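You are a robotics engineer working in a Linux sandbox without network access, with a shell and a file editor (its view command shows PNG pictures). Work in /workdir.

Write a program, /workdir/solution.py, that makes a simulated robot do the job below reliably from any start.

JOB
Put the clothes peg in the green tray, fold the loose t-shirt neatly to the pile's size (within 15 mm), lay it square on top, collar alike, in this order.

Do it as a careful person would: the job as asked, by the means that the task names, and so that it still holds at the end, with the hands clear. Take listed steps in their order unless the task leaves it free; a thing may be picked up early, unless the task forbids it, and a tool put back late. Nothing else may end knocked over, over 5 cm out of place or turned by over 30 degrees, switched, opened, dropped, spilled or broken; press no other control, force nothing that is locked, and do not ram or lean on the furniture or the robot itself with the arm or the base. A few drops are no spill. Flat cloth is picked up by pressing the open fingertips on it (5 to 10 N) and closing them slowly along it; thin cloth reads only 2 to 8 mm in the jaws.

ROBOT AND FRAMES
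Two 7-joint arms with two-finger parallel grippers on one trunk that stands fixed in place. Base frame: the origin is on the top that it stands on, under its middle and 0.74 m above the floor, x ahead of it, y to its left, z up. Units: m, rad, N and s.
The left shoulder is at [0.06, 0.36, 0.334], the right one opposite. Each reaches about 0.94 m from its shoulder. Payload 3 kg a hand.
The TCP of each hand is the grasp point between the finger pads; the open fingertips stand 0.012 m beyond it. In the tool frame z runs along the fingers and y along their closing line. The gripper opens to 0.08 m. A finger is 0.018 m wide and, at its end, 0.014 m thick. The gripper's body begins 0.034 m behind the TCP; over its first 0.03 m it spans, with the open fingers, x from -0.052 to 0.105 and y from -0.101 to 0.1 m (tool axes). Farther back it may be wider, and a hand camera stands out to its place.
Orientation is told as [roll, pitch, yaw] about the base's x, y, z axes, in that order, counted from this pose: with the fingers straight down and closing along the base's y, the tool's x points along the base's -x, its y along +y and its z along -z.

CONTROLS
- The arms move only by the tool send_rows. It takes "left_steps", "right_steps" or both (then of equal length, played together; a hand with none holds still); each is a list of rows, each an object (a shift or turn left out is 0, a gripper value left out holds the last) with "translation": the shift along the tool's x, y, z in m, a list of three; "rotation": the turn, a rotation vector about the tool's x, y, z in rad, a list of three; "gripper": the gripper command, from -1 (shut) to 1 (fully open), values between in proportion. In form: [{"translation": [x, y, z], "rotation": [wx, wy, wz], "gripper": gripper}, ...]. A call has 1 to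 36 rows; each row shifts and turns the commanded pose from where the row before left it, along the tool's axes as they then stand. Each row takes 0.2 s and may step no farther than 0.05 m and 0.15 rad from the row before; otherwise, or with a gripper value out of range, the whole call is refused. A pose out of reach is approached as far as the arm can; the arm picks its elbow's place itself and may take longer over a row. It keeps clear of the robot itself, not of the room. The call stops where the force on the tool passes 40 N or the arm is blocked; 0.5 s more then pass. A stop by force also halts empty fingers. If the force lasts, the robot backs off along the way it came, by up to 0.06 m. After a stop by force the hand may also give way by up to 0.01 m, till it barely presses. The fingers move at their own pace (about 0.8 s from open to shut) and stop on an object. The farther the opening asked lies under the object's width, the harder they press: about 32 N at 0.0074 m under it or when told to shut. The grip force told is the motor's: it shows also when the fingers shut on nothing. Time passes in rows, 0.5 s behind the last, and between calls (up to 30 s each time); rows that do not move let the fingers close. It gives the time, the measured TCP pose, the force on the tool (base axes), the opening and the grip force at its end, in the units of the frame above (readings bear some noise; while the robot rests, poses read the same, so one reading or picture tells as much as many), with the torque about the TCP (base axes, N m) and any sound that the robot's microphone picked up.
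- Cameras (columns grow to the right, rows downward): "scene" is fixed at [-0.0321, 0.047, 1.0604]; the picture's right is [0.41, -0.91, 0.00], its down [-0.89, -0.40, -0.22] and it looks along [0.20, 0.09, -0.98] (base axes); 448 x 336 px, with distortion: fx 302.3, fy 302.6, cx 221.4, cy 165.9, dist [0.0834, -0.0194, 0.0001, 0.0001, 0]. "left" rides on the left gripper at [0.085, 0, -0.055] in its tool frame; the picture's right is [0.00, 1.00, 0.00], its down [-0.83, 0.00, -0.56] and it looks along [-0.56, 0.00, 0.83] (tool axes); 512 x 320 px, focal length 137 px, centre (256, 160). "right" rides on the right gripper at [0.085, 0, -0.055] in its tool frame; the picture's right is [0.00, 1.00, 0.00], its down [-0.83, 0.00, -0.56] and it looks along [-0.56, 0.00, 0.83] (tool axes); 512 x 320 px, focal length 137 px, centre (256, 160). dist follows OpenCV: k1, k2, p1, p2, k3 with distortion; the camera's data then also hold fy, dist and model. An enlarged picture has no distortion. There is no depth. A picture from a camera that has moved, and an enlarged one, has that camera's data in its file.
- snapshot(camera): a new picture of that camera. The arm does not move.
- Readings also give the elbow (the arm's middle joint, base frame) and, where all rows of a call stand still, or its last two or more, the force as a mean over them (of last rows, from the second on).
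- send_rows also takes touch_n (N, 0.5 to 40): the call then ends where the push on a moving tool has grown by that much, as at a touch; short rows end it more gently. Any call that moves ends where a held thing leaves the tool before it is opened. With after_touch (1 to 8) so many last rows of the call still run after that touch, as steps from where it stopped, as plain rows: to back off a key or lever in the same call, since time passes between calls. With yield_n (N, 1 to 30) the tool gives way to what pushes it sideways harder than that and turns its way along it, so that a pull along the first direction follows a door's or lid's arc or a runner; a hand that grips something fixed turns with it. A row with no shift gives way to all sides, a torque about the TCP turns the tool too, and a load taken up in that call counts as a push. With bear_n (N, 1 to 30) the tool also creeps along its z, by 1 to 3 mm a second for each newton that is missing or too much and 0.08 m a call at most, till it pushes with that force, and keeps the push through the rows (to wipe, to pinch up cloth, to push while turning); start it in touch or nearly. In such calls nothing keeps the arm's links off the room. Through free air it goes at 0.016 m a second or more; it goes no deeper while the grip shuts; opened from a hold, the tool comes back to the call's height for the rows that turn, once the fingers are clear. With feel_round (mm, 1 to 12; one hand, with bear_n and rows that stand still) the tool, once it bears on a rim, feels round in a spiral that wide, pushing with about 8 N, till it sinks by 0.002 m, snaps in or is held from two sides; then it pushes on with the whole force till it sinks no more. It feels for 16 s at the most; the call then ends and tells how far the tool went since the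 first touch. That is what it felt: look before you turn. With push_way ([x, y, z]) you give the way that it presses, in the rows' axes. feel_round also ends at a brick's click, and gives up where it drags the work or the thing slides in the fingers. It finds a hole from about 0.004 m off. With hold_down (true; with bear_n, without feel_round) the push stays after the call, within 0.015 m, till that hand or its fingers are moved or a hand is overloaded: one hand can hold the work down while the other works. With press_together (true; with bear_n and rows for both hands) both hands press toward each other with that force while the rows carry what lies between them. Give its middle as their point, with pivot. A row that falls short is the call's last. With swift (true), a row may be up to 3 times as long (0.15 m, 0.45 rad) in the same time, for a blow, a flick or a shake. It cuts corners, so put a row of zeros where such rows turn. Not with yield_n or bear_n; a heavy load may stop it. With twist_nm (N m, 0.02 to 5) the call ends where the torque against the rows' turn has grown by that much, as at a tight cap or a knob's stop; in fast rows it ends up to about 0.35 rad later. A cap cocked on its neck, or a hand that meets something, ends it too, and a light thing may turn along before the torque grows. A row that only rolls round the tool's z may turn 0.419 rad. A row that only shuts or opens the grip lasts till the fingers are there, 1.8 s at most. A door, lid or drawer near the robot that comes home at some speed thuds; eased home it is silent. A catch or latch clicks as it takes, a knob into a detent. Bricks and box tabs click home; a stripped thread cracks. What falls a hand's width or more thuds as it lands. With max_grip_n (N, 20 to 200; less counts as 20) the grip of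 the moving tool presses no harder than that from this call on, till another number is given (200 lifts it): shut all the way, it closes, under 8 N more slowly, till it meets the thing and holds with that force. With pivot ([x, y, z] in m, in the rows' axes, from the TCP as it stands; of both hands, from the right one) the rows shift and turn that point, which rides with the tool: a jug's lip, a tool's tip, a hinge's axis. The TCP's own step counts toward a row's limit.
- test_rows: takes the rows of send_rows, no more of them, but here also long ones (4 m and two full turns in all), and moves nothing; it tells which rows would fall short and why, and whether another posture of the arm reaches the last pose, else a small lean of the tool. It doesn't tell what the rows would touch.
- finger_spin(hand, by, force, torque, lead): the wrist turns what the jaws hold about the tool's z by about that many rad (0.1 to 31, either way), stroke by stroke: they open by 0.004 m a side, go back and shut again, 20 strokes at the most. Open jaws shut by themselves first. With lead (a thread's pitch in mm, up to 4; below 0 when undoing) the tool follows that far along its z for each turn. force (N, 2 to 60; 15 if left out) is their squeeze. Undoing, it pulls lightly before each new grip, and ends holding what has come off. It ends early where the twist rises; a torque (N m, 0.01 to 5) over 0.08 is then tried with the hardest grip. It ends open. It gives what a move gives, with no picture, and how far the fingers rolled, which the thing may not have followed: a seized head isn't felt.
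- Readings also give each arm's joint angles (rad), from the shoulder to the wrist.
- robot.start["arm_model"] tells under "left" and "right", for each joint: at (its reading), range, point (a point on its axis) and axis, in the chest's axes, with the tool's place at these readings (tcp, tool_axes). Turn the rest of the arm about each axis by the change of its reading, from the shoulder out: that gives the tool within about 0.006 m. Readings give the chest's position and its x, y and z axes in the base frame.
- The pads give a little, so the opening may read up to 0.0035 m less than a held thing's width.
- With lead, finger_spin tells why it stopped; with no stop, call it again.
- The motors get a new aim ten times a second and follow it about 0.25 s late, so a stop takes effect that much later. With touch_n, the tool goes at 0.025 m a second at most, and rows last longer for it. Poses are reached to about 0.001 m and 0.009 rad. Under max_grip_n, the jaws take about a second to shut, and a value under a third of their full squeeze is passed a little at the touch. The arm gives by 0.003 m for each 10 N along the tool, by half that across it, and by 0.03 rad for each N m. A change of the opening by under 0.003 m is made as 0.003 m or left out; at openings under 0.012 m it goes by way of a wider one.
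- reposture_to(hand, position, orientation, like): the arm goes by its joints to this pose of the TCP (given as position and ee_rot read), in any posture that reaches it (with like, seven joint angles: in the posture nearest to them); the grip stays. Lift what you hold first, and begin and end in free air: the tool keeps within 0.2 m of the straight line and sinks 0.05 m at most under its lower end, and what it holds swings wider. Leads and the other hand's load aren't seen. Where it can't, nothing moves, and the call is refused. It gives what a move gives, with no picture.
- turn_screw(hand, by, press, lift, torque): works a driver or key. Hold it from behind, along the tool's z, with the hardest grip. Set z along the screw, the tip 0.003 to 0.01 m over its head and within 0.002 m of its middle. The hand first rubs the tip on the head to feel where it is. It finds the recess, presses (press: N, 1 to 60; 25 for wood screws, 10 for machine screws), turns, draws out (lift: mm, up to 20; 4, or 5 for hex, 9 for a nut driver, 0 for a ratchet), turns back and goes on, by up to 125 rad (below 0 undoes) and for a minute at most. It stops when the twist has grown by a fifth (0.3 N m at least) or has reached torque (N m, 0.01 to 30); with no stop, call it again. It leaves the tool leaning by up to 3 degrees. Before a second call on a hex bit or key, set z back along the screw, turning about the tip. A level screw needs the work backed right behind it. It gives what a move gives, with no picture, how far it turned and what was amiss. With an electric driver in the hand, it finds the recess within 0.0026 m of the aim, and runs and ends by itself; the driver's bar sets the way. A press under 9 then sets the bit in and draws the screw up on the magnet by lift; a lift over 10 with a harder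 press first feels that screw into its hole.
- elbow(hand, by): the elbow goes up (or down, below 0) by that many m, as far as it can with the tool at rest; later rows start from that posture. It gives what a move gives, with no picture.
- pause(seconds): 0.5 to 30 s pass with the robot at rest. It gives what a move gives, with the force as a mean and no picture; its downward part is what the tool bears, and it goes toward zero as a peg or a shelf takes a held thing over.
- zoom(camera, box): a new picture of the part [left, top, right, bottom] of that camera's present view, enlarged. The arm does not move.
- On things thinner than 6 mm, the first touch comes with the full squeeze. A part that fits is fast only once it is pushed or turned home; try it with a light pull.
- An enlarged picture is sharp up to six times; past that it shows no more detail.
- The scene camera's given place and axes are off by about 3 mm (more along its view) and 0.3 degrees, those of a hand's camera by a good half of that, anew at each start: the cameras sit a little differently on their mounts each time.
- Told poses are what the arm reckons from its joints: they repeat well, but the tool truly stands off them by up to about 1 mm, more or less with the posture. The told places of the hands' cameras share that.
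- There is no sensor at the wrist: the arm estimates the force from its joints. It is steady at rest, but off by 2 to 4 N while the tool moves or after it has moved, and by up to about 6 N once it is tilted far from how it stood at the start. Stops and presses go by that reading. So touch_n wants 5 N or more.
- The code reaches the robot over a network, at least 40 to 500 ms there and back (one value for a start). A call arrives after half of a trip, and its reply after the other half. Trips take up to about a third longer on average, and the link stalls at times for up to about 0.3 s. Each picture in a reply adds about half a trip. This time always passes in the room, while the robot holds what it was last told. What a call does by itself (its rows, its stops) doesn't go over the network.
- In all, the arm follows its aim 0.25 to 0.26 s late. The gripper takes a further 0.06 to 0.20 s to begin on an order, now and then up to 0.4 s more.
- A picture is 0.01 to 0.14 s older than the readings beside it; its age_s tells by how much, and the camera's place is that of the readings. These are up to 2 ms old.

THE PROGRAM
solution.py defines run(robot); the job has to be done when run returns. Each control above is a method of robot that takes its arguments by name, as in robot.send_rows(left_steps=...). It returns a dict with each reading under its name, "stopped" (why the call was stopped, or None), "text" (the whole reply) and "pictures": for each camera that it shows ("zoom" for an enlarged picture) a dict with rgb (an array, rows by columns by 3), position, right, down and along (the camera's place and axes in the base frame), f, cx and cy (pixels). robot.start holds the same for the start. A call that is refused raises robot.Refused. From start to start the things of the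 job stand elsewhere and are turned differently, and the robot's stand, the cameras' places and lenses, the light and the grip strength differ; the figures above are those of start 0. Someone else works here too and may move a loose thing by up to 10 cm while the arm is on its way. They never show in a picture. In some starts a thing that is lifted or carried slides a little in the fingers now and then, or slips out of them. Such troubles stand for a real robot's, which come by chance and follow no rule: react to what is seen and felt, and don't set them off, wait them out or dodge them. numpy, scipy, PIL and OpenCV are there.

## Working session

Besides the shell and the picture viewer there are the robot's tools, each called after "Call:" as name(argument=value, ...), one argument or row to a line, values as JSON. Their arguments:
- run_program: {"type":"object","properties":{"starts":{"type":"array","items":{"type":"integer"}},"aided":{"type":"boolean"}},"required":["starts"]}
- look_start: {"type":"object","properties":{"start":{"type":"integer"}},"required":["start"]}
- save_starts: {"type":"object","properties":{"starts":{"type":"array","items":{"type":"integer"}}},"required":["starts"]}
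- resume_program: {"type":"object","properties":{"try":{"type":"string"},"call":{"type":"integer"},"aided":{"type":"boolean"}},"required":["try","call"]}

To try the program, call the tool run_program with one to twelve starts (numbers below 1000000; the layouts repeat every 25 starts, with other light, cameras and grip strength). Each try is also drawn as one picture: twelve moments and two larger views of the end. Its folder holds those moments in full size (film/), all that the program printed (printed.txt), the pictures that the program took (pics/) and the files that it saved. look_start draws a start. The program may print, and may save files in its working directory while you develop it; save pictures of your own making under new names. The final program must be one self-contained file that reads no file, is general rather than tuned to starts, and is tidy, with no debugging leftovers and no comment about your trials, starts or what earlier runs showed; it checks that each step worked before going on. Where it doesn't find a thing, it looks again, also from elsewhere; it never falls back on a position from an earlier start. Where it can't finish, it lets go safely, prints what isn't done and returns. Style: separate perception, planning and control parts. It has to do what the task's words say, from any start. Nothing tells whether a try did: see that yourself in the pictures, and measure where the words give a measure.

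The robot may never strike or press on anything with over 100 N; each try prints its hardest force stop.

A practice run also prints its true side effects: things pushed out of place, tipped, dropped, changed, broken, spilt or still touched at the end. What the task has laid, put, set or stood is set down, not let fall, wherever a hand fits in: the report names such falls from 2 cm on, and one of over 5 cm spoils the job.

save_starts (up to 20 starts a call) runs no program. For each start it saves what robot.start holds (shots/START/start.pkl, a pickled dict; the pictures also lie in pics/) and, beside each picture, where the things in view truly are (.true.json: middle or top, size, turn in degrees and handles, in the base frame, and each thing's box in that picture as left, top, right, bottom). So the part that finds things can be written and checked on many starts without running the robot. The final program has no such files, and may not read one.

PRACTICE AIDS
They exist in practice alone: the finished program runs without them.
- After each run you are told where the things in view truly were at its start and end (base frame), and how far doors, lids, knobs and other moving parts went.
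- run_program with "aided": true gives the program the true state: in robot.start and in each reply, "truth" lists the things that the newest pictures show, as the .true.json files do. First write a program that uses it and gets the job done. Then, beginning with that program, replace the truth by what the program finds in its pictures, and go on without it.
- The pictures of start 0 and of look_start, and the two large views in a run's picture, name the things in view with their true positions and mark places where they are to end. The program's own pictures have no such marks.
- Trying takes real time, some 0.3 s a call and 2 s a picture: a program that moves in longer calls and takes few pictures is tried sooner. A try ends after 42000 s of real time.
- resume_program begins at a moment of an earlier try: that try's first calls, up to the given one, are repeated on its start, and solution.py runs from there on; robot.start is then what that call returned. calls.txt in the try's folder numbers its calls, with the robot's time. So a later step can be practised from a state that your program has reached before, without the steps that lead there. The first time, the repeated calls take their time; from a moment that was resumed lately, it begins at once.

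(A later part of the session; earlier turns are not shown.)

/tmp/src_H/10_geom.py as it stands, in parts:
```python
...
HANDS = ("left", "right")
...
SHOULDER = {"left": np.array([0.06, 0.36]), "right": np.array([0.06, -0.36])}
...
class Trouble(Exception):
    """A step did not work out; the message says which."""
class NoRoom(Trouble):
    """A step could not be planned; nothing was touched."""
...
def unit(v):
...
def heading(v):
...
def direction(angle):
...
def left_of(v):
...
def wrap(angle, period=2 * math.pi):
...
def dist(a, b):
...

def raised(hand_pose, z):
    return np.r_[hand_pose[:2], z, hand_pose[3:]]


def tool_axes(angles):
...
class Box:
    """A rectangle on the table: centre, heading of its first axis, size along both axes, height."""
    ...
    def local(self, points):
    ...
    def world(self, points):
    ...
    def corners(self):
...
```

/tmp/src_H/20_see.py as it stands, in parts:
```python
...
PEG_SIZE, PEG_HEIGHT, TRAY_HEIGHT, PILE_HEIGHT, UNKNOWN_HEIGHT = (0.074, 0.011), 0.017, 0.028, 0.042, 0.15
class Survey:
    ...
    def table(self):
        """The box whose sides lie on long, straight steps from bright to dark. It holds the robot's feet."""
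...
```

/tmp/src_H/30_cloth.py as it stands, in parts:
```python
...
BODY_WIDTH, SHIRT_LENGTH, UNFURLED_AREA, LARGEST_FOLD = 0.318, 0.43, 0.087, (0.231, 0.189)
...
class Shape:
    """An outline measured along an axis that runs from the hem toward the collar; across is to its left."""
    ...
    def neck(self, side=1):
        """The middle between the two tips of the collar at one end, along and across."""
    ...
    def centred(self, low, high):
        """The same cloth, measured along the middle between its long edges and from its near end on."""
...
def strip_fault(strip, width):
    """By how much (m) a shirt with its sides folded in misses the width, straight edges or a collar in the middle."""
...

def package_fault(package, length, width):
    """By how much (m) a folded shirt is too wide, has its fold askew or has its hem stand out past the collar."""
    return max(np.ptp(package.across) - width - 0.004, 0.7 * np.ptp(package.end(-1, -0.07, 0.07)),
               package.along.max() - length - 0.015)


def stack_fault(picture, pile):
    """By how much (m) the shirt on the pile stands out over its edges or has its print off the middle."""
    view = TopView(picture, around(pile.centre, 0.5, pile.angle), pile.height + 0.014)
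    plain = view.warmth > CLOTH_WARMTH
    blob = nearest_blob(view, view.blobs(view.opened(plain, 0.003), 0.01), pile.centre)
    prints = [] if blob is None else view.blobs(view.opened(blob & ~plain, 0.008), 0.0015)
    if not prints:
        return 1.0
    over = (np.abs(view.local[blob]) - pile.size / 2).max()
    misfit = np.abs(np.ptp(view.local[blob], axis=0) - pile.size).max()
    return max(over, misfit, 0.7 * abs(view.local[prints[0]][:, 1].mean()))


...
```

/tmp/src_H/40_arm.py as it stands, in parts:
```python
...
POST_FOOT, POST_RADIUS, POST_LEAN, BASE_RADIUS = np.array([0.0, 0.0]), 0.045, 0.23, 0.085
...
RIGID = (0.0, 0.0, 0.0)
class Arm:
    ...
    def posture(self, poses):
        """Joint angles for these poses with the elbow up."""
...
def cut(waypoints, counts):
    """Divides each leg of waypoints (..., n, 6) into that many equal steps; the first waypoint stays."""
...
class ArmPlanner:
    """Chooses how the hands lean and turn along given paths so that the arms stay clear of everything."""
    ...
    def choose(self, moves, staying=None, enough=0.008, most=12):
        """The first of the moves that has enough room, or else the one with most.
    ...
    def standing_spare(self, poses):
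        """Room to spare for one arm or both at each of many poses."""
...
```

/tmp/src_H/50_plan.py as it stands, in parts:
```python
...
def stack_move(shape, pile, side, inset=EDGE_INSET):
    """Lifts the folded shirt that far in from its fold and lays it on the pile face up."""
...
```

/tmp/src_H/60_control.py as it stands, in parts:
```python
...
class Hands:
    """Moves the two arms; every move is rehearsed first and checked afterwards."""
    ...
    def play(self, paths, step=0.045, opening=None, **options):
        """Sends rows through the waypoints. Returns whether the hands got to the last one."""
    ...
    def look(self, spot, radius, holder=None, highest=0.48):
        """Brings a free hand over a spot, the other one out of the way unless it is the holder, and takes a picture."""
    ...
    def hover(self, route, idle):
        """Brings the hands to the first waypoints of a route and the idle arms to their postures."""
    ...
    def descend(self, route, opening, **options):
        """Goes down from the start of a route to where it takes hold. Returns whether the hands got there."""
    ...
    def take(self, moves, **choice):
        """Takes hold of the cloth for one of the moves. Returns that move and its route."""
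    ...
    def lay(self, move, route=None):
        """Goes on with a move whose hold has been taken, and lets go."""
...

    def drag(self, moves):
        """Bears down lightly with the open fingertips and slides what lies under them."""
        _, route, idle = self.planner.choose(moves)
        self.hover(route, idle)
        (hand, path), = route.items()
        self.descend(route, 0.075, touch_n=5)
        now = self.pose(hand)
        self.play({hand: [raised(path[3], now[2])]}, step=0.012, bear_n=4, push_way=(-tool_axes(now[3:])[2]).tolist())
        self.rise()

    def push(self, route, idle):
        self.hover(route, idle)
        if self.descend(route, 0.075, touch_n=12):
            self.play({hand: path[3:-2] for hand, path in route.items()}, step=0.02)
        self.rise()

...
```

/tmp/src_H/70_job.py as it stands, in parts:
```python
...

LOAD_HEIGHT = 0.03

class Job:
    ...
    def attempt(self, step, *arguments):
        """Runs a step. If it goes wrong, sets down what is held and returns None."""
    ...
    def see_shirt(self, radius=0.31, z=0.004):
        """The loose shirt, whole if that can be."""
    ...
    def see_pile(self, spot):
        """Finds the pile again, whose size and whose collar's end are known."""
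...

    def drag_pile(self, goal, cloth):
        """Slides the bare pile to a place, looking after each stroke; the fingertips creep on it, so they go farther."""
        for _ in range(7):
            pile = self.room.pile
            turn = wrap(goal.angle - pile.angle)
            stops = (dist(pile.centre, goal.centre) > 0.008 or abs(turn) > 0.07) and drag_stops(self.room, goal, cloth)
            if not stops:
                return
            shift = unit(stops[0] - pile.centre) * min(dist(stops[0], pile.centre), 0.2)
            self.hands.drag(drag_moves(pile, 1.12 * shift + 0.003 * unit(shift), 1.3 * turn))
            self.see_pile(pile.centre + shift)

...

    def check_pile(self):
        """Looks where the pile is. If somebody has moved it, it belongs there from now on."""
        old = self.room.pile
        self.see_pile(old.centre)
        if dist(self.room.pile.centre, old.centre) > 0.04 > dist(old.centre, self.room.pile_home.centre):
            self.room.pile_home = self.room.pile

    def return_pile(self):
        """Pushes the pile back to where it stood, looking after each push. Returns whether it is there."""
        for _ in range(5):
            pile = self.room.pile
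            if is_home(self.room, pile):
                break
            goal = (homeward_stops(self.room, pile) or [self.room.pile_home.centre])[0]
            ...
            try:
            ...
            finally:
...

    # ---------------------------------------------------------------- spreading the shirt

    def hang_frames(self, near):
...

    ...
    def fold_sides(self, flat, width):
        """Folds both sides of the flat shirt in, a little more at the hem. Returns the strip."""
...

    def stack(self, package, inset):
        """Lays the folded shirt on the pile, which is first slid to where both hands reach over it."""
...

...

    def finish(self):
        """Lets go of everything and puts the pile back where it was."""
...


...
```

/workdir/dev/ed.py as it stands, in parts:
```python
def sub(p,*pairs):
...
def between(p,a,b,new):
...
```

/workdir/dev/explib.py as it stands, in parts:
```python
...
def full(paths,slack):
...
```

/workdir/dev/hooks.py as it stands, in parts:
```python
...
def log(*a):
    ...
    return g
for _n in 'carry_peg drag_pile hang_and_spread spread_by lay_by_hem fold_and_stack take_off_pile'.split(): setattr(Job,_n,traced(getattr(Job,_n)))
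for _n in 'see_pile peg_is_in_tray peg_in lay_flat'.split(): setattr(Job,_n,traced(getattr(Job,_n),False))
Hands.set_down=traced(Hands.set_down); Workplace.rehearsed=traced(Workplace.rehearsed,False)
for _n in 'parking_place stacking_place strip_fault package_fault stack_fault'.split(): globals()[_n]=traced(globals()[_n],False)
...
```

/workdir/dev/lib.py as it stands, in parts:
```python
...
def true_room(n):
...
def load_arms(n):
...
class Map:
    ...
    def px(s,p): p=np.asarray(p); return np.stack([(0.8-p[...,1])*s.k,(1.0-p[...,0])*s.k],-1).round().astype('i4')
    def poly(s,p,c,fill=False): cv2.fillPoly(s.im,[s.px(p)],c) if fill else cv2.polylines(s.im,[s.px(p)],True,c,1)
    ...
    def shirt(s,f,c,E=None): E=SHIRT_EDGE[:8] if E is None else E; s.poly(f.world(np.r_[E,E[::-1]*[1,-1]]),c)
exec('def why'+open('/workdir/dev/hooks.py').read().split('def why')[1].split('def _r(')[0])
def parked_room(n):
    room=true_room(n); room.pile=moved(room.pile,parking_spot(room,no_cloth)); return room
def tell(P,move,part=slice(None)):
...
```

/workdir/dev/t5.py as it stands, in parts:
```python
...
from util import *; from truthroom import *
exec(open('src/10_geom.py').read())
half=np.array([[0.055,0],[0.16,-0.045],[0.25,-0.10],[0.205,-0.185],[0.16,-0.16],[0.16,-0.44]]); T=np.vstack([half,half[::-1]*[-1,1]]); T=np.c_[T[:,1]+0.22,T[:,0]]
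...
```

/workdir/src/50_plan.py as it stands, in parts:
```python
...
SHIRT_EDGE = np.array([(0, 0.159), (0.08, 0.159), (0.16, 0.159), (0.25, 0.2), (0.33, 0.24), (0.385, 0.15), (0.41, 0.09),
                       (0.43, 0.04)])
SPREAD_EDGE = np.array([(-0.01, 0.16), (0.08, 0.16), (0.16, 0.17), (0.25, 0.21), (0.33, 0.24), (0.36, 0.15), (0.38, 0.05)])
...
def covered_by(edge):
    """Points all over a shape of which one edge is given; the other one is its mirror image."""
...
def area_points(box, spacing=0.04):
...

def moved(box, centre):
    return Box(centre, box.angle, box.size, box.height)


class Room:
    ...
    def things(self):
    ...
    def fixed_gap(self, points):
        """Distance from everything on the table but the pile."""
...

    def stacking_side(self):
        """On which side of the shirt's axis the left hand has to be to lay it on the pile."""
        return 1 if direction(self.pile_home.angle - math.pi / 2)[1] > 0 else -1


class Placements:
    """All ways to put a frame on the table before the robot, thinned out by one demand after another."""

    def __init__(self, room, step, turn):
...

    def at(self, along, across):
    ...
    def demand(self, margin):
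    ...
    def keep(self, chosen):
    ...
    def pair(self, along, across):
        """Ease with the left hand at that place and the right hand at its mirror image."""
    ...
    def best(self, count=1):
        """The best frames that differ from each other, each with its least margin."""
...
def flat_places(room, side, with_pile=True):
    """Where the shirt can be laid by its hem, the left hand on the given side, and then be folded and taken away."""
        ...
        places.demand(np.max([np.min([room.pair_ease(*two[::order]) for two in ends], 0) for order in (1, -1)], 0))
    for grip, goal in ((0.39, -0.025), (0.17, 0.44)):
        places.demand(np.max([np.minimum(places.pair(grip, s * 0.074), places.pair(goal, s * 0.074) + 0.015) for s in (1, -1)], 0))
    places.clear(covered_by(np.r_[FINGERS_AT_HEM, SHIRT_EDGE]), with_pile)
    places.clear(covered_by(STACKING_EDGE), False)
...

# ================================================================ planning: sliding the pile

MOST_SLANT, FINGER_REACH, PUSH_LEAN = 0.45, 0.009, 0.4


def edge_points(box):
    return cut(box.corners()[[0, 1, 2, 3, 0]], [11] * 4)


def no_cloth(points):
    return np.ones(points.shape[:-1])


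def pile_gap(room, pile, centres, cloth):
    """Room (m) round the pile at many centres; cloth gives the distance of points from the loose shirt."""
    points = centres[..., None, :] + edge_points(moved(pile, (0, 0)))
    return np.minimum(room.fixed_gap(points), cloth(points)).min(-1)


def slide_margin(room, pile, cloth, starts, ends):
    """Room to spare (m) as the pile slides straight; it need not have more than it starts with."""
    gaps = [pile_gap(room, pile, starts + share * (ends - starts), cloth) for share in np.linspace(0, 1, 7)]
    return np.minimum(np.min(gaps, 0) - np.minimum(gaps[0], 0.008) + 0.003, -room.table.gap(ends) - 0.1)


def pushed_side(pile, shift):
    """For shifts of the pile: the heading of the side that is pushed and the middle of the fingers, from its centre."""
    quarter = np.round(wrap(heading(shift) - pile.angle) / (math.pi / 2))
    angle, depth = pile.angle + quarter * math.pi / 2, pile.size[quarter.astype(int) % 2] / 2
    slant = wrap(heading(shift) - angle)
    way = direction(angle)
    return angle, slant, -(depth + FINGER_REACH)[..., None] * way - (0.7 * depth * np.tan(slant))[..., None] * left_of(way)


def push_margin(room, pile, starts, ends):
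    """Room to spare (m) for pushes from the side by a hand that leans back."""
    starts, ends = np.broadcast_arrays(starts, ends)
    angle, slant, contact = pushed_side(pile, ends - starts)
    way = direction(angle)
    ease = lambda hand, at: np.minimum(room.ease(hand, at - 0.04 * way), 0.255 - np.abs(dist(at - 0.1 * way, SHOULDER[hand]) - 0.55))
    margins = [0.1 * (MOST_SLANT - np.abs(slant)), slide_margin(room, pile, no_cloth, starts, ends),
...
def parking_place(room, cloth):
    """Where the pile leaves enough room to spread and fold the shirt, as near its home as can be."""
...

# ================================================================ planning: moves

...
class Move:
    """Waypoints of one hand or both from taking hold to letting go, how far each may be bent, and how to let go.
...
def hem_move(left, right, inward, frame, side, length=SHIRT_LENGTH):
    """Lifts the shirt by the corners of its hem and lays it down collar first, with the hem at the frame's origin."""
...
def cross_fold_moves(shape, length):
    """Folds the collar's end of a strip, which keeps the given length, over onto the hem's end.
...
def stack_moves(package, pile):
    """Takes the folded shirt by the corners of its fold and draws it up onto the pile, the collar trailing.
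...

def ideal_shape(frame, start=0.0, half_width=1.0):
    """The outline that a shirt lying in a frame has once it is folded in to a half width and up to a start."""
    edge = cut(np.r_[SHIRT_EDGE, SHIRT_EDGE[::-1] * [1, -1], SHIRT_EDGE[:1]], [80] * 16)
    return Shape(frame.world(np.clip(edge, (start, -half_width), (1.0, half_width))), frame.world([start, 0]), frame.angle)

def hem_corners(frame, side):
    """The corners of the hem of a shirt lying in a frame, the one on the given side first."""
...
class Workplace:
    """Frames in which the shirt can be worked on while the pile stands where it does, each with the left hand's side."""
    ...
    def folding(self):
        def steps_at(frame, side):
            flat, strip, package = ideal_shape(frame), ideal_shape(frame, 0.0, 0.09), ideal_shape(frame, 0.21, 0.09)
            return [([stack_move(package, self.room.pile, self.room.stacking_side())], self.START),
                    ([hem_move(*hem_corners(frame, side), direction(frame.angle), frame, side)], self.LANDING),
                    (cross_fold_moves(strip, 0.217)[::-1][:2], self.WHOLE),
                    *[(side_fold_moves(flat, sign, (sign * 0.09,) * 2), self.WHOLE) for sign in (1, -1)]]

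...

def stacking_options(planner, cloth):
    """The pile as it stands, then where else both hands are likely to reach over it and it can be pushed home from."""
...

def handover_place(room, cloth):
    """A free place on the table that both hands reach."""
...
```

View /tmp/t.png

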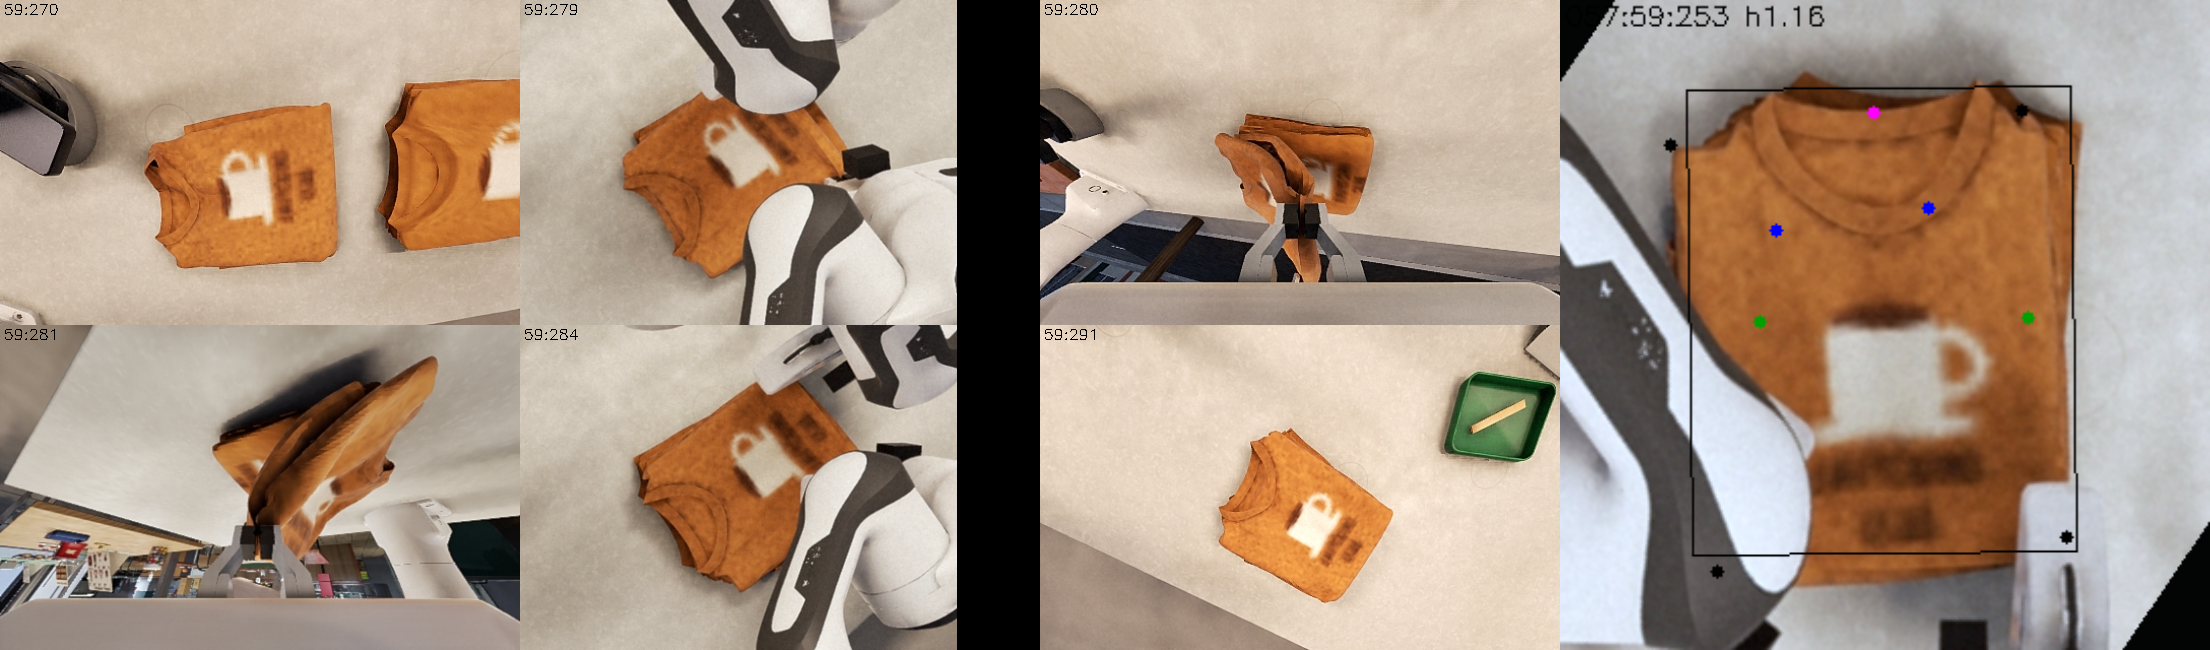

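```bash
cd /workdir/dev; cat > s1.py <<'E'
from lib import *
T=[]
for n in map(int,sys.argv[1:]):
    room=true_room(n); m=Map(room,str(n),250); home=room.pile
    opts=sorted([(mg,f,s) for s in (1,-1) for f,mg in flat_places(room,s,False).best(12)],key=lambda o:-o[0]); seen=[]; txt=''
    for mg,f,s in opts:
        if any(abs(wrap(f.angle-a))<0.6 for a in seen) or mg<-0.02 or len(seen)==3: continue
        seen.append(f.angle); pile=Box(f.world([0.34,0]),f.angle+math.pi,home.size,home.height)
        txt+=f' | {f.centre} {round(math.degrees(f.angle))} {mg:.3f}'
        c=[(255,0,0),(255,0,255),(0,0,255)][len(seen)-1]; m.shirt(f,c)
    print(n,txt); m.poly(parking_place(room,no_cloth).corners(),(0,200,200))
    T.append(m.im)
W=5; T+=[T[0]*0]*(-len(T)%W); cv2.imwrite('/tmp/t.png',np.vstack([np.hstack(T[i:i+W]) for i in range(0,len(T),W)]))
E
time python3 s1.py $(seq 0 24)
```

```text
0  | [0.19 0.  ] 40 0.011 | [0.428 0.288] 240 0.002 | [0.215 0.238] 320 0.000
1  | [0.265 0.15 ] 300 0.031 | [ 0.528 -0.162] 140 0.025 | [0.19  0.013] 335 0.024
2  | [0.19  0.013] 40 0.021 | [0.415 0.325] 245 0.012 | [0.215 0.238] 320 0.000
3  | [0.153 0.025] 35 0.003 | [0.19  0.213] 310 -0.000 | [0.478 0.238] 225 -0.001
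4  | [ 0.503 -0.237] 130 0.039 | [0.278 0.113] 305 0.038 | [0.178 0.   ] 340 0.025
5  | [0.178 0.   ] 0 0.050 | [0.578 0.   ] 180 0.042 | [ 0.215 -0.025] 35 0.042
6  | [0.19  0.013] 40 0.020 | [0.415 0.325] 245 0.012 | [0.215 0.238] 320 0.000
7  | [0.19  0.013] 40 0.021 | [0.415 0.325] 245 0.012 | [0.215 0.238] 320 0.000
8  | [0.19  0.013] 40 0.016 | [0.428 0.3  ] 240 0.004 | [0.215 0.238] 320 0.000
9  | [0.19  0.013] 40 0.021 | [0.415 0.325] 245 0.012 | [0.215 0.238] 320 0.000
10  | [0.19 0.  ] 40 0.012 | [0.428 0.288] 240 0.002 | [0.215 0.238] 320 0.000
11  | [0.19  0.013] 40 0.021 | [0.415 0.325] 245 0.012 | [0.215 0.238] 320 0.000
12  | [0.19  0.013] 40 0.020 | [0.415 0.325] 245 0.012 | [0.215 0.238] 320 0.000
13  | [0.19  0.013] 40 0.021 | [0.415 0.325] 245 0.012 | [0.215 0.238] 320 0.000
14  | [0.19  0.013] 40 0.021 | [0.415 0.325] 245 0.012 | [0.215 0.238] 320 0.000
15  | [0.253 0.163] 300 0.026 | [ 0.54  -0.137] 145 0.026 | [0.515 0.088] 225 0.025
16  | [0.19  0.013] 40 0.021 | [0.415 0.325] 245 0.012 | [0.215 0.238] 320 0.000
17  | [0.19  0.013] 40 0.021 | [0.415 0.325] 245 0.012 | [0.215 0.238] 320 0.000
18  | [0.19  0.013] 40 0.021 | [0.415 0.325] 245 0.012 | [0.215 0.238] 320 0.000
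19  | [0.19  0.013] 40 0.021 | [0.415 0.313] 245 0.009 | [0.215 0.238] 320 0.000
20  | [0.19  0.013] 40 0.020 | [0.44  0.313] 240 0.010 | [0.215 0.238] 320 0.000
21  | [ 0.465 -0.262] 120 0.040 | [0.215 0.025] 325 0.040
22  | [0.19 0.  ] 40 0.012 | [0.428 0.3  ] 240 0.007 | [0.215 0.238] 320 0.000
23  | [0.24  0.188] 295 0.023 | [0.49  0.125] 225 0.019 | [ 0.278 -0.2  ] 80 0.016
24  | [ 0.203 -0.187] 65 0.007 | [0.465 0.138] 235 -0.004 | [0.103 0.013] 10 -0.006
real	0m51.875s
user	1m4.261s
sys	0m2.026s
```

View /tmp/t.png

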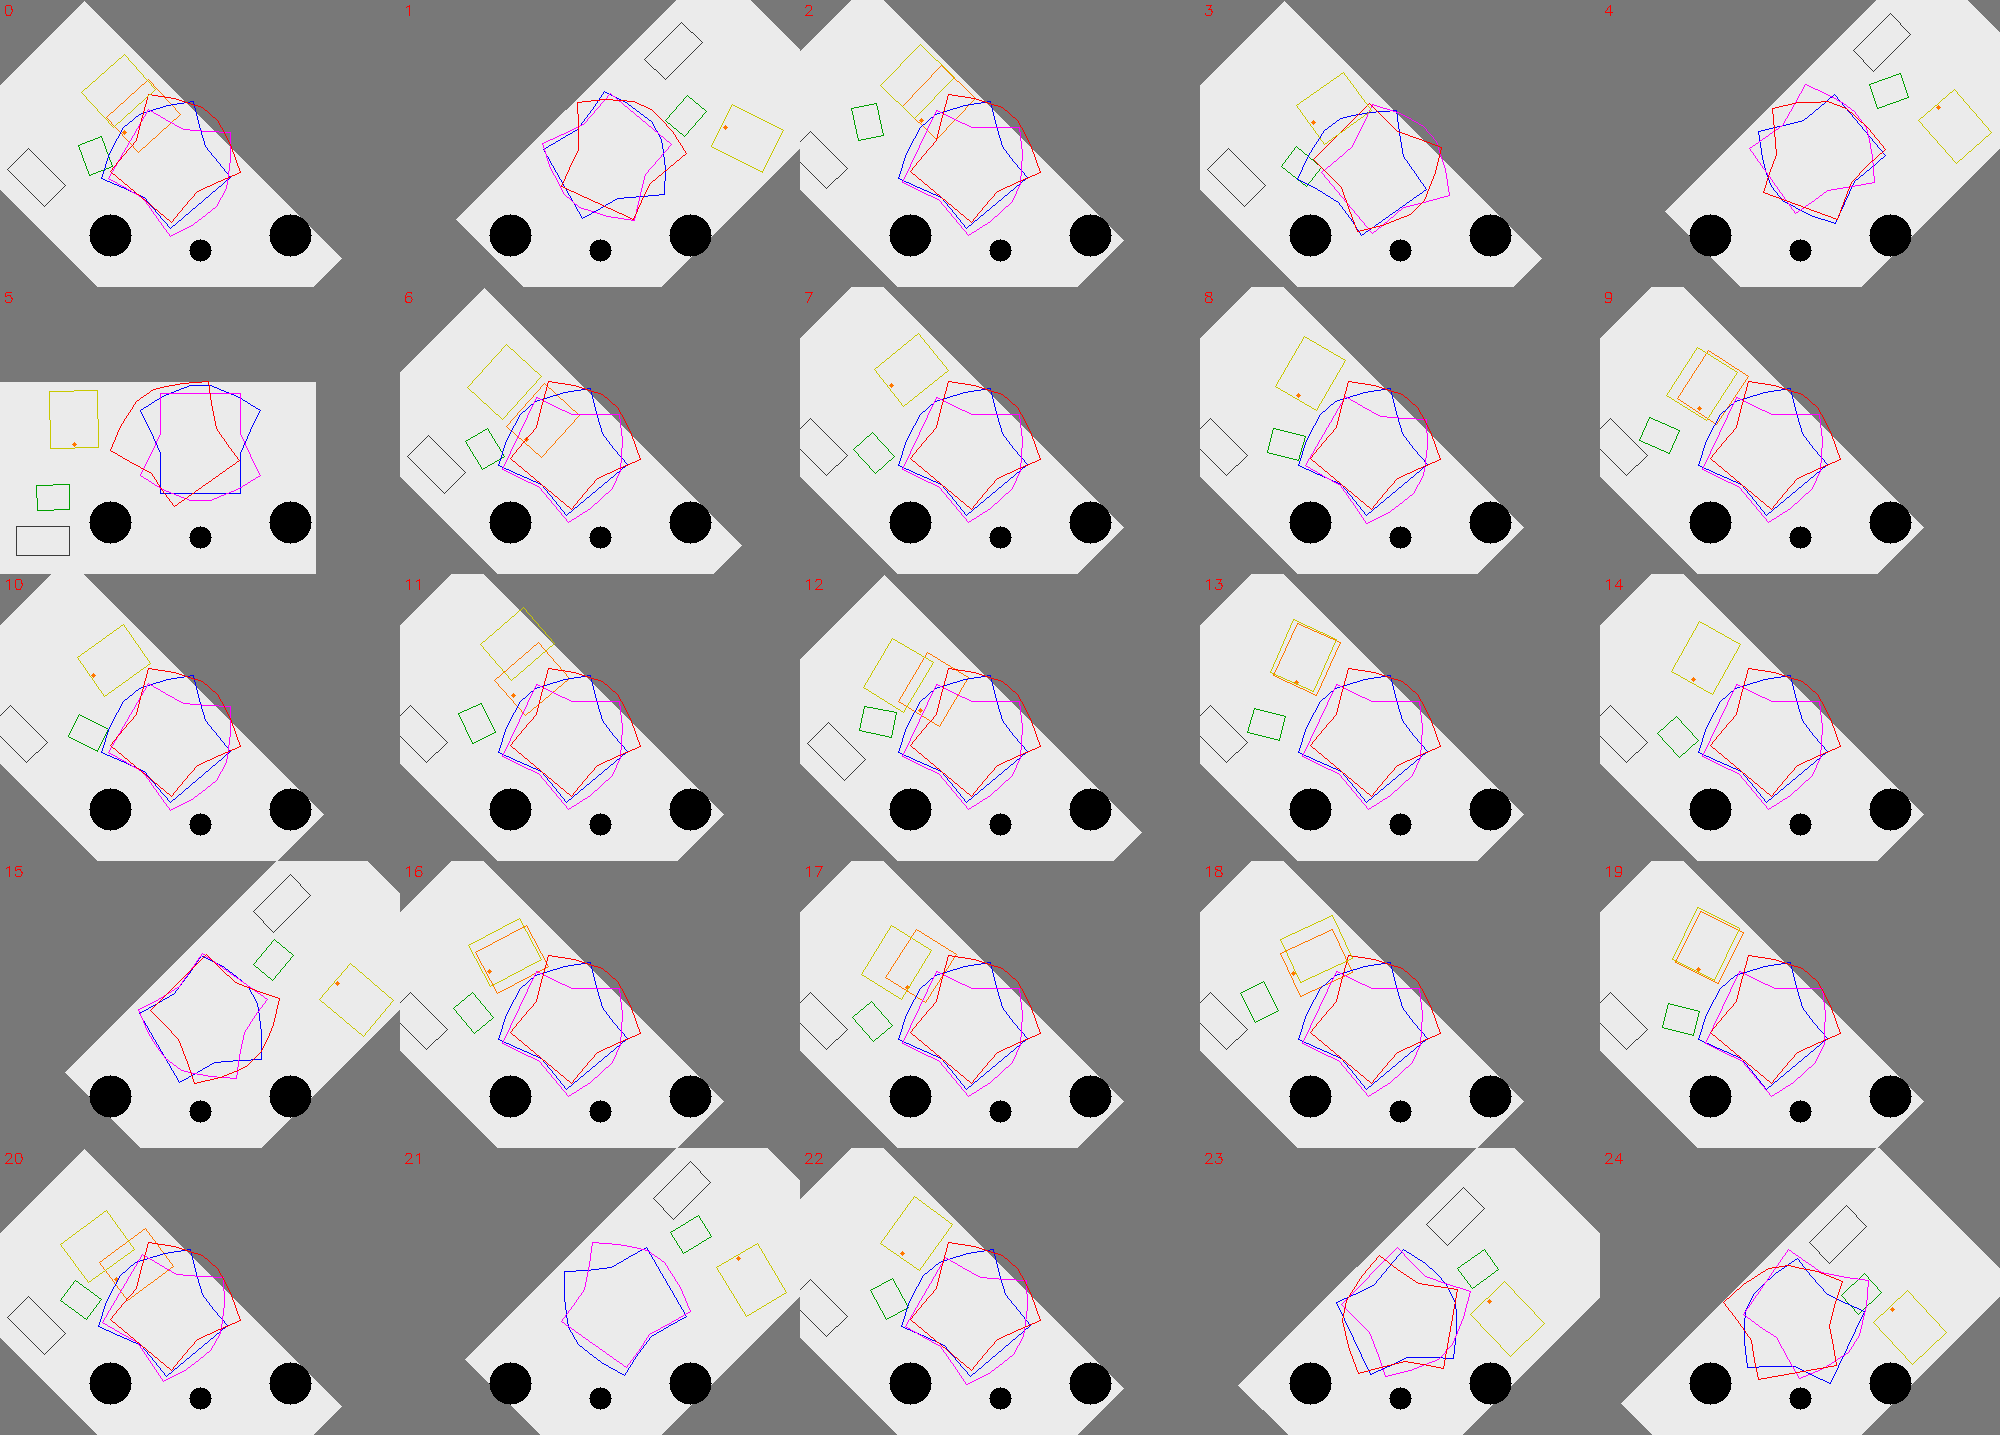

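```bash
cd /workdir/dev; python3 - <<'E'
from ed import *
P='src/50_plan.py'
between(P,"\n    def stacking_side","\n\nclass Placements","")
sub(P,"""    for grip, goal in ((0.39, -0.025), (0.17, 0.44)):
        places.demand(np.max([np.minimum(places.pair(grip, s * 0.074), places.pair(goal, s * 0.074) + 0.015) for s in (1, -1)], 0))
""","""    for grip, goal in ((0.39, -0.045), (0.17, 0.42)):
        places.demand(np.max([np.minimum(places.pair(grip, s * 0.07), places.pair(goal, s * 0.07)) for s in (1, -1)], 0))
    places.demand(0.06 * np.cos(heading(room.pile.centre - places.at(0.2, 0)) - places.angle))
""")
between(P,"def stacking_options","def handover_place","")
between(P,"# ================================================================ planning: sliding the pile","# ================================================================ planning: moves","")
sub(P,'''def moved(box, centre):
    return Box(centre, box.angle, box.size, box.height)
''','''def moved(box, centre, angle=None):
    return Box(centre, box.angle if angle is None else angle, box.size, box.height)
''')
open('/workdir/'+P,'a').write('''

# ================================================================ planning: sliding the pile

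MOST_SLANT, MOST_CURVE, FINGER_REACH, PUSH_LEAN = 0.42, 5.0, 0.009, 0.4


def arc_places(starts, ends, count):
    """Even steps of a slide round one fixed centre from one place (x, y, angle) to another: centres and angles."""
    starts, change, shares = starts[..., None, :], (ends - starts)[..., None, :], np.linspace(0, 1, count)
    shift, turn = change[..., :2], change[..., 2]
    chord = dist(shift, 0) * shares * np.sinc(shares * turn / (2 * math.pi)) / np.sinc(turn / (2 * math.pi))
    way = direction(heading(shift) + (shares - 1) * turn / 2)
    return starts[..., :2] + chord[..., None] * way, starts[..., 2] + shares * turn


def pile_gap(room, centres, angles, cloth):
    """Room (m) round the pile at many places; cloth is the outline of the loose shirt."""
    outlines = [cut(thing.corners()[[0, 1, 2, 3, 0]], [5] * 4) for thing in (room.tray, *room.others)]
    points = np.vstack([*SHOULDER.values(), POST_FOOT, *outlines, cloth[::1 + len(cloth) // 40]])
    radii, way = np.r_[BASE_RADIUS, BASE_RADIUS, POST_RADIUS, np.zeros(len(points) - 3)], direction(angles)
    over = [np.abs(axis @ points.T - (axis * centres).sum(-1, keepdims=True)) - size / 2
            for axis, size in zip((way, left_of(way)), room.pile.size)]
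    gaps = np.hypot(*np.maximum(over, 0)) + np.minimum(np.maximum(*over), 0) - radii
    return np.minimum(gaps.min(-1), -room.table.gap(centres) - 0.085)


def parking_place(room, cloth):
    """Where the pile leaves enough room to spread and fold the shirt, as near its home as can be."""
    home, scores = room.pile_home, []
    spots = area_points(Box(home.centre, room.table.angle, (0.599, 0.279)), 0.02)
    in_reach = np.max([room.ease(hand, spots) for hand in HANDS], 0) > 0.02
    spots = np.vstack([room.pile.centre, spots[in_reach & (pile_gap(room, spots, home.angle, cloth) > 0.015)]])
    for places_for, edge in ((flat_places, SHIRT_EDGE), (spread_places, SPREAD_EDGE)):
        by_side = []
        for places in (places_for(room, side, False) for side in (1, -1)):
            places.keep(np.argsort(-places.least)[:200])
            cover = np.stack([places.at(*point) for point in covered_by(edge)], 1)
            by_side.append([np.minimum(places.least, moved(home, s).gap(cover).min(1) - 0.012).max() for s in spots])
        scores.append(np.max(by_side, 0))
    effort = 0.02 * dist(spots, home.centre) + 0.004 * (dist(spots, room.pile.centre) > 0)
    return moved(home, spots[np.argmax(np.minimum(scores, 0.03).T @ [1, 0.5] - effort)])


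def stacking_place(package, pile):
    """The pile in line before the fold of the folded shirt."""
    return moved(pile, package.at(-0.04 - pile.size[0] / 2, 0), package.frame.angle)


class Sliding:
    """Finds a way of few strokes by which one hand at a time slides the pile to a goal, past the other things."""

    def __init__(self, planner, goal, cloth=np.empty((0, 2))):
        self.planner, self.room, self.goal, self.cloth = planner, planner.room, goal, cloth
        ends, random = np.array([self.place(goal), self.place(self.room.pile)]), np.random.default_rng(0)
        places = np.linspace(*ends, 3000)[random.permutation(3000)] + random.normal(size=(3000, 3)) * [0.08, 0.08, 0.4]
        near_goal = ends[0] + np.array(list(itertools.product((0, -0.4, 0.4), repeat=3))) * self.TOLERANCE
        self.places = np.vstack([near_goal, places[pile_gap(self.room, places[:, :2], places[:, 2], cloth) > 0][:300]])
        self.at_end = np.r_[dist(near_goal / self.TOLERANCE, ends[0] / self.TOLERANCE), np.full(len(self.places) - 27, np.inf)]
        self.costs = np.array([self.stroke_costs(start) for start in self.places])

    def place(self, pile):
        return np.r_[pile.centre, self.goal.angle + wrap(pile.angle - self.goal.angle)]

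    def miss(self):
        """How far the pile is from the goal, as a share of what is allowed."""
        off = (self.place(self.room.pile) - self.place(self.goal)) / self.TOLERANCE
        return max(dist(off[:2], 0), abs(off[2]))

    def stroke_costs(self, start):
        """The effort and risk of a stroke from one place to each of the others."""
        costs, possible = np.full(len(self.places), np.inf), self.possible(start, self.places)
        ends = self.places[possible]
        gaps = pile_gap(self.room, *arc_places(start, ends, 7), self.cloth)
        gap = gaps[:, 1:].min(1) - np.minimum(gaps[:, 0], 0)
        touch = self.hand_poses(start, ends)[..., :2]
        ease = np.max([self.room.ease(hand, touch).min(1) for hand in HANDS], 0)
        risk = 80 * np.maximum(0.02 - np.minimum(gap, ease + 0.01), 0) + self.risk(start, ends)
        costs[possible] = np.where((gap > -0.005) & (ease > -0.04), 1 + 3 * dist(ends[:, :2], start[:2]) + risk, np.inf)
        return costs

    def is_in_reach(self, start, end):
        poses = self.hand_poses(start, end)
        return any(self.planner.standing_spare({hand: poses}).min() > self.LEAST_SPARE for hand in HANDS)

    def way(self, first_costs):
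        """The places on the best way from the pile to the goal, by their numbers."""
        to_go = self.at_end
        for _ in range(7):
            to_go = np.minimum(self.at_end, (self.costs + to_go).min(1))
        if np.isinf(first_costs + to_go).all():
            raise NoRoom("there is no way for the pile")
        stops = [np.argmin(first_costs + to_go)]
        while to_go[stops[-1]] < self.at_end[stops[-1]]:
            stops.append(np.argmin(self.costs[stops[-1]] + to_go))
        return stops

    def next_stroke(self):
        """Where the next stroke takes the pile, the hand's route and the idle arm's posture."""
        pile, start = self.room.pile, self.place(self.room.pile)
        first_costs = self.stroke_costs(start)
        self.room.pile = Box(pile.centre, pile.angle, pile.size)
        try:
            for _ in range(300):
                stops = self.way(first_costs)
                end = self.places[stops[0]]
                hard = [leg for leg in zip(stops, stops[1:]) if not self.is_in_reach(*self.places[list(leg)])]
                if hard:
                    self.costs[tuple(zip(*hard))] = np.inf
                    continue
                if self.is_in_reach(start, end):
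                    with contextlib.suppress(NoRoom):
                        return end[:2], *self.planner.choose(self.moves(start, end))[1:]
                first_costs[stops[0]] = np.inf
        finally:
            self.room.pile = pile
        raise NoRoom("there is no way for the pile")


class Dragging(Sliding):
    """Strokes with the open fingertips on top of the bare pile. They creep on it, so they go farther than it does."""

    TOLERANCE, LEAST_SPARE = np.array([0.012, 0.012, 0.08]), -0.01

    def possible(self, start, ends):
        return (dist(ends[..., :2], start[:2]) < 0.2) & (np.abs(ends[..., 2] - start[2]) < 0.8)

    def risk(self, start, ends):
        return 0.5 * (ends[..., 2] - start[2]) ** 2

    def hand_poses(self, start, ends):
        centres, angles = arc_places(start, ends, 4)
        shift = centres[..., -1:, :] - start[:2]
        touch = centres + np.linspace(-0.1, 0.02, 4)[:, None] * shift + np.linspace(0, 0.003, 4)[:, None] * unit(shift)
        return poses_of(touch, PILE_HEIGHT + 0.008, 1.3 * (angles - angles.mean(-1, keepdims=True)))

    def moves(self, start, end):
        path = self.hand_poses(start, end)
        middle = path[:, :2].mean(0)
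        return [Move({hand: path + [0, 0, 0, 0, lean, heading(middle - SHOULDER[hand])]}, [RIGID] * 4, twist=0.5, either_way=False)
                for lean in (0.0, 0.3, 0.55) for hand in sorted(HANDS, key=lambda h: abs(dist(middle, SHOULDER[h]) - 0.5))]


class Pushing(Sliding):
    """Strokes with the open fingers against a side of the pile; the hand leans back to clear what lies on it."""

    TOLERANCE, LEAST_SPARE = np.array([0.02, 0.02, 0.17]), 0.0

    def pushed_side(self, start, ends):
        """The heading of the push from the pile's, how the stroke slants from it, the pile's half depth and half width
        there, and how far to the left of the side's middle the push has to act."""
        shift, turn = ends[..., :2] - start[:2], ends[..., 2] - start[2]
        own = wrap(heading(shift) - start[2] - turn / 2)
        quarter = np.round(own / (math.pi / 2)).astype(int)
        slant, depth, half = own - quarter * math.pi / 2, *self.room.pile.size[[quarter % 2, 1 - quarter % 2]] / 2
        curve = turn / np.maximum(dist(shift, 0), 1e-6)
        return quarter * math.pi / 2, slant, depth, half, -depth * (0.7 * np.tan(slant) + 0.9 * depth * curve)

    def possible(self, start, ends):
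        _, slant, _, half, offset = self.pushed_side(start, ends)
        length, turn = dist(ends[..., :2], start[:2]), np.abs(ends[..., 2] - start[2])
        return (length < 0.3) & (turn < np.minimum(MOST_CURVE * length, 1.1)) & (np.abs(slant) < MOST_SLANT) & (
            np.abs(offset) < half - 0.045)

    def risk(self, start, ends):
        _, slant, _, half, offset = self.pushed_side(start, ends)
        finger_gap = self.room.fixed_gap(self.hand_poses(start, ends)[..., :2]).min(-1)
        return 2 * slant ** 2 + (offset / half) ** 2 + np.where(finger_gap > 0.06, 0, np.inf)

    def hand_poses(self, start, ends):
        side, _, depth, half, offset = (np.asarray(value)[..., None] for value in self.pushed_side(start, ends))
        centres, angles = arc_places(start, ends, 5)
        steps, back = [0, 0, 1, 2, 3, 4, 4], depth + FINGER_REACH + np.array([0.028, 0, 0, 0, 0, 0, 0.02])
        way, offset = direction(angles[..., steps] + side), np.clip(offset, 0.065 - half, half - 0.065)
        touch = centres[..., steps, :] - back[..., None] * way + offset[..., None] * left_of(way)
        return poses_of(touch, 0.018, angles[..., steps] + side + math.pi, PUSH_LEAN)

    def moves(self, start, end):
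        return [Move({hand: self.hand_poses(start, end)}, [(0.0, 0.05, 0.0)] * 7, twist=0.0, either_way=False)
                for hand in sorted(HANDS, key=lambda hand: dist(SHOULDER[hand], end[:2]))]
''')
sub('src/10_geom.py','''def raised(''','''def poses_of(points, z, yaws, pitch=0.0):
    return np.stack(np.broadcast_arrays(points[..., 0], points[..., 1], z, 0.0, pitch, yaws), -1)


def raised(''')
sub('src/60_control.py',"""        self.play({hand: [raised(path[3], now[2])]}, step=0.012, bear_n=4, push_way=(-tool_axes(now[3:])[2]).tolist())
""","""        down = -tool_axes(now[3:])[2]
        self.play({hand: [raised(stop, now[2]) for stop in path[3:-2]]}, step=0.012, bear_n=4, push_way=down.tolist())
""","""    def drag(self, moves):""","""    def drag(self, route, idle):""","""        _, route, idle = self.planner.choose(moves)
        self.hover(route, idle)
        (hand""","""        self.hover(route, idle)
        (hand""","""    def push(self, route, idle):
""",'''    def push(self, route, idle):
        """Lowers the open fingers beside a thing and slides it before them."""
''',"if self.descend(route, 0.075, touch_n=12)","if self.descend(route, 0.065, touch_n=12)")
J='src/70_job.py'
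between(J,"    def drag_pile","    def check_pile",'''    def slide_pile(self, sliding, stroke):
        """Slides the pile to a goal, looking after each stroke. Returns whether it is there."""
        for _ in range(12):
            if sliding.miss() < 1:
                return True
            spot, route, idle = sliding.next_stroke()
            stroke(route, idle)
            self.see_pile(spot)
        return sliding.miss() < 1

    def drag_pile(self, goal, cloth):
        return self.slide_pile(Dragging(self.planner, goal, cloth), self.hands.drag)

    def return_pile(self):
        if self.load:
            return self.slide_pile(Pushing(self.planner, self.room.pile_home), self.hands.push)
        return self.drag_pile(self.room.pile_home, self.see_shirt().outline)

    def make_room(self):
        cloth = self.see_shirt(0.26).outline
        self.attempt(self.drag_pile, parking_place(self.room, cloth), cloth)
        self.workplace = Workplace(self.planner)

''')
between(J,'''
    def return_pile(self):
        """Pushes''',"\n    # ---------------------------------------------------------------- spreading","")
between(J,"    def stack(","    def finish",'''    def fold_across(self, strip, length):
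        """Folds the strip's collar end over. Returns the folded shirt, face up and measured from its fold."""
        folded = self.fold(strip, cross_fold_moves(strip, length), (0.08, 0), 0.2, 0.014)
        fold = folded.at(np.median(folded.end(1, -0.07, 0.07)), 0)
        return Shape(folded.outline, fold, folded.frame.angle + math.pi).centred(0.03, 0.17)

    def stack(self, package):
        """Lays the folded shirt on the pile, which is first slid up to it."""
        self.check_pile()
        if not self.drag_pile(stacking_place(package, self.room.pile), package.outline):
            raise Trouble("the pile could not be brought to the folded t-shirt")
        move, route = self.hands.take(3 * stack_moves(package, self.room.pile), enough=0.005)
        self.load = LOAD_HEIGHT
        self.hands.lay(move, route)

    def fold_and_stack(self, flat, tolerance):
        length, width = np.minimum(self.room.pile.size, LARGEST_FOLD)
        strip = self.fold_sides(flat, width - 0.005)
        if strip_fault(strip, width) > tolerance:
            raise Trouble("the sides were not folded in neatly")
        package = self.fold_across(strip, length + STACKING_LOSS)
        if package_fault(package, length + STACKING_LOSS, width) > tolerance:
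            raise Trouble("the t-shirt was not folded across neatly")
        self.stack(package)
        fault = stack_fault(self.hands.look(self.room.pile.centre, 0.24, highest=0.24), self.room.pile)
        self.attempt(self.return_pile)
        return fault < tolerance + 0.003

''')
sub(J,"LOAD_HEIGHT = 0.03","LOAD_HEIGHT, STACKING_LOSS = 0.03, 0.004")
sub(P,"""            flat, strip, package = ideal_shape(frame), ideal_shape(frame, 0.0, 0.09), ideal_shape(frame, 0.21, 0.09)
            return [([stack_move(package, self.room.pile, self.room.stacking_side())], self.START),
                    ([hem_move(*hem_corners(frame, side), direction(frame.angle), frame, side)], self.LANDING),
                    (cross_fold_moves(strip, 0.217)[::-1][:2], self.WHOLE),
""","""            flat, strip = ideal_shape(frame), ideal_shape(frame, 0.09)
            package = Shape(strip.outline, frame.world([0.19, 0]), frame.angle + math.pi)
            return [(cross_fold_moves(strip, 0.233)[2:4], self.WHOLE),
                    ([hem_move(*hem_corners(frame, side), direction(frame.angle), frame, side)], self.LANDING),
                    (stack_moves(package, stacking_place(package, self.room.pile)), self.WHOLE),
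""",'''def ideal_shape(frame, start=0.0, half_width=1.0):
    """The outline that a shirt lying in a frame has once it is folded in to a half width and up to a start."""''','''def ideal_shape(frame, half_width=1.0):
    """The outline that a shirt lying in a frame has once it is folded in to a half width."""''',
"np.clip(edge, (start, -half_width), (1.0, half_width))), frame.world([start, 0]), frame.angle)","np.clip(edge, (0.0, -half_width), (1.0, half_width))), frame.centre, frame.angle)")
between('src/30_cloth.py',"def package_fault","def stack_fault",'''def package_fault(package, length, width):
    """By how much (m) a folded shirt misses the size, a square fold or a collar in the middle."""
    return max(abs(np.ptp(package.across) - width - 0.004), abs(package.along.max() - length),
               0.7 * np.ptp(package.end(-1, -0.07, 0.07)), 0.7 * abs(package.neck()[1]))


''')
sub('dev/hooks.py',"take_off_pile'.split()","take_off_pile return_pile'.split()","Hands.set_down=traced","""_way=Sliding.way; _ns=Sliding.next_stroke
def _w(s,*a): r=_way(s,*a); STATE['way']=r; STATE['ways']+=1; return r
def _nxt(s):
    STATE['ways']=0; t=time.process_time()
    try: r=_ns(s)
    except NoRoom: log('NO WAY',STATE['ways'],s.place(s.room.pile),s.place(s.goal)); raise
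    log('way',STATE['ways'],'%.1fs'%(time.process_time()-t),list(r[1]),(s.places[STATE['way']]*[1000,1000,57.3]).round().astype(int).tolist()); return r
Sliding.way=_w; Sliding.next_stroke=_nxt
Hands.set_down=traced""")
sub('dev/lib.py',"room.pile=moved(room.pile,parking_spot(room,no_cloth))","room.pile=parking_place(room,np.empty((0,2)))")
E
cat > s2.py <<'E'
from lib import *
from multiprocessing import Pool
def one(n):
    t0=time.time(); room=parked_room(n); P=ArmPlanner(load_arms(n),room); m=Map(room,str(n),250); home=room.pile_home; out=f'{n}'
    F=Workplace(P).folding; f=F[0][0]; m.shirt(f,(255,200,200)); st=ideal_shape(f,0.09)
    pk=Shape(f.world(np.clip(f.local(st.outline)-[0.04,0],(-0.04,-1),(0.19,1))),f.world([0.19,0]),f.angle+math.pi); m.poly(pk.outline,(0,0,255))
    out+=f' {f.centre} {round(math.degrees(f.angle))} fold {tell(P,cross_fold_moves(st,0.233)[2])} t{time.time()-t0:.0f}'
    for cls,goal,c,a in ((Dragging,stacking_place(pk,room.pile),(0,200,200),[pk.outline]),(Pushing,home,(255,0,0),[])):
        t0=time.time(); S=cls(P,goal,*a); k=0; cnt=[0]; w=S.way
        def ww(x): cnt[0]+=1; S.last=w(x); return S.last
        S.way=ww
        try:
            while S.miss()>1 and k<10:
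                spot,route,idle=S.next_stroke(); e=S.places[S.last[0]]; room.pile=moved(room.pile,e[:2],e[2]); m.poly(room.pile.corners(),c); k+=1
                cv2.polylines(m.im,[m.px(list(route.values())[0][:,:2])],False,c,2)
        except NoRoom: out+=' FAIL'
        out+=f' | {k} strokes {cnt[0]} ways t{time.time()-t0:.0f}'; room.pile=goal
        if cls is Dragging: out+=' slide '+tell(P,stack_moves(pk,goal)[0])
    print(out,flush=True); return m.im
T=Pool(2).map(one,list(map(int,sys.argv[1:])),1)
W=min(len(T),4); T+=[T[0]*0]*(-len(T)%W); cv2.imwrite('/tmp/t.png',np.vstack([np.hstack(T[i:i+W]) for i in range(0,len(T),W)]))
E
export OMP_NUM_THREADS=1 OPENBLAS_NUM_THREADS=1; time python3 s2.py 0 1 3 4 5 6 9 11 15 21 23 24
```

```text
1 [0.265 0.15 ] 300 fold 0.007 arms@1/8:0.007 t9 FAIL | 0 strokes 300 ways t3 slide 0.001 l.sign@8/9:0.001 arms@1/9:0.004 FAIL | 0 strokes 300 ways t4
0 [ 0.253 -0.062] 55 fold -0.001 arms@2/8:-0.001 r.pile@2/8:0.001 t55 | 3 strokes 3 ways t1 slide 0.009  | 4 strokes 22 ways t1
4 [0.278 0.113] 305 fold 0.010  t8 | 3 strokes 3 ways t1 slide 0.011  FAIL | 0 strokes 300 ways t3
3 [ 0.24  -0.037] 50 fold -0.007 arms@7/8:-0.007 r.pile@2/8:-0.002 t58 | 3 strokes 3 ways t1 slide 0.008  | 3 strokes 3 ways t1
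5 [ 0.453 -0.225] 110 fold 0.009  t7 | 3 strokes 3 ways t1 slide 0.013  | 3 strokes 6 ways t1
9 [ 0.253 -0.1  ] 60 fold 0.003 arms@1/8:0.003 l.limit@1/8:0.005 t48 | 2 strokes 2 ways t1 slide -0.000 arms@1/9:-0.000 r.reach@1/9:0.006 | 3 strokes 3 ways t1
6 [ 0.253 -0.062] 55 fold -0.000 r.pile@2/8:-0.000 arms@1/8:0.002 t54 | 3 strokes 3 ways t1 slide -0.003 arms@2/9:-0.003 r.reach@7/9:0.005 | 3 strokes 3 ways t1
15 [0.253 0.15 ] 305 fold 0.009  t8 | 3 strokes 3 ways t2 slide 0.015  | 3 strokes 7 ways t1
21 [0.278 0.113] 305 fold 0.010  t9 | 3 strokes 3 ways t1 slide 0.009  | 4 strokes 256 ways t2
11 [ 0.253 -0.062] 55 fold 0.009  t46 | 3 strokes 3 ways t1 slide -0.008 r.reach@7/9:-0.008 l.limit@1/9:-0.001 | 3 strokes 3 ways t1
23 [0.253 0.163] 295 fold -0.009 arms@2/8:-0.009 l.wall@8/8:0.001 t67 FAIL | 0 strokes 300 ways t3 slide -0.000 r.reach@6/9:-0.000 arms@6/9:0.007 | 3 strokes 13 ways t1
24 [0.44  0.138] 240 fold -0.002 r.wall@7/8:-0.002 r.pile@2/8:0.002 t58 FAIL | 0 strokes 50 ways t1 slide 0.001 l.obase@8/9:0.001 FAIL | 0 strokes 33 ways t1
real	3m58.748s
user	7m35.244s
sys	0m1.077s
```

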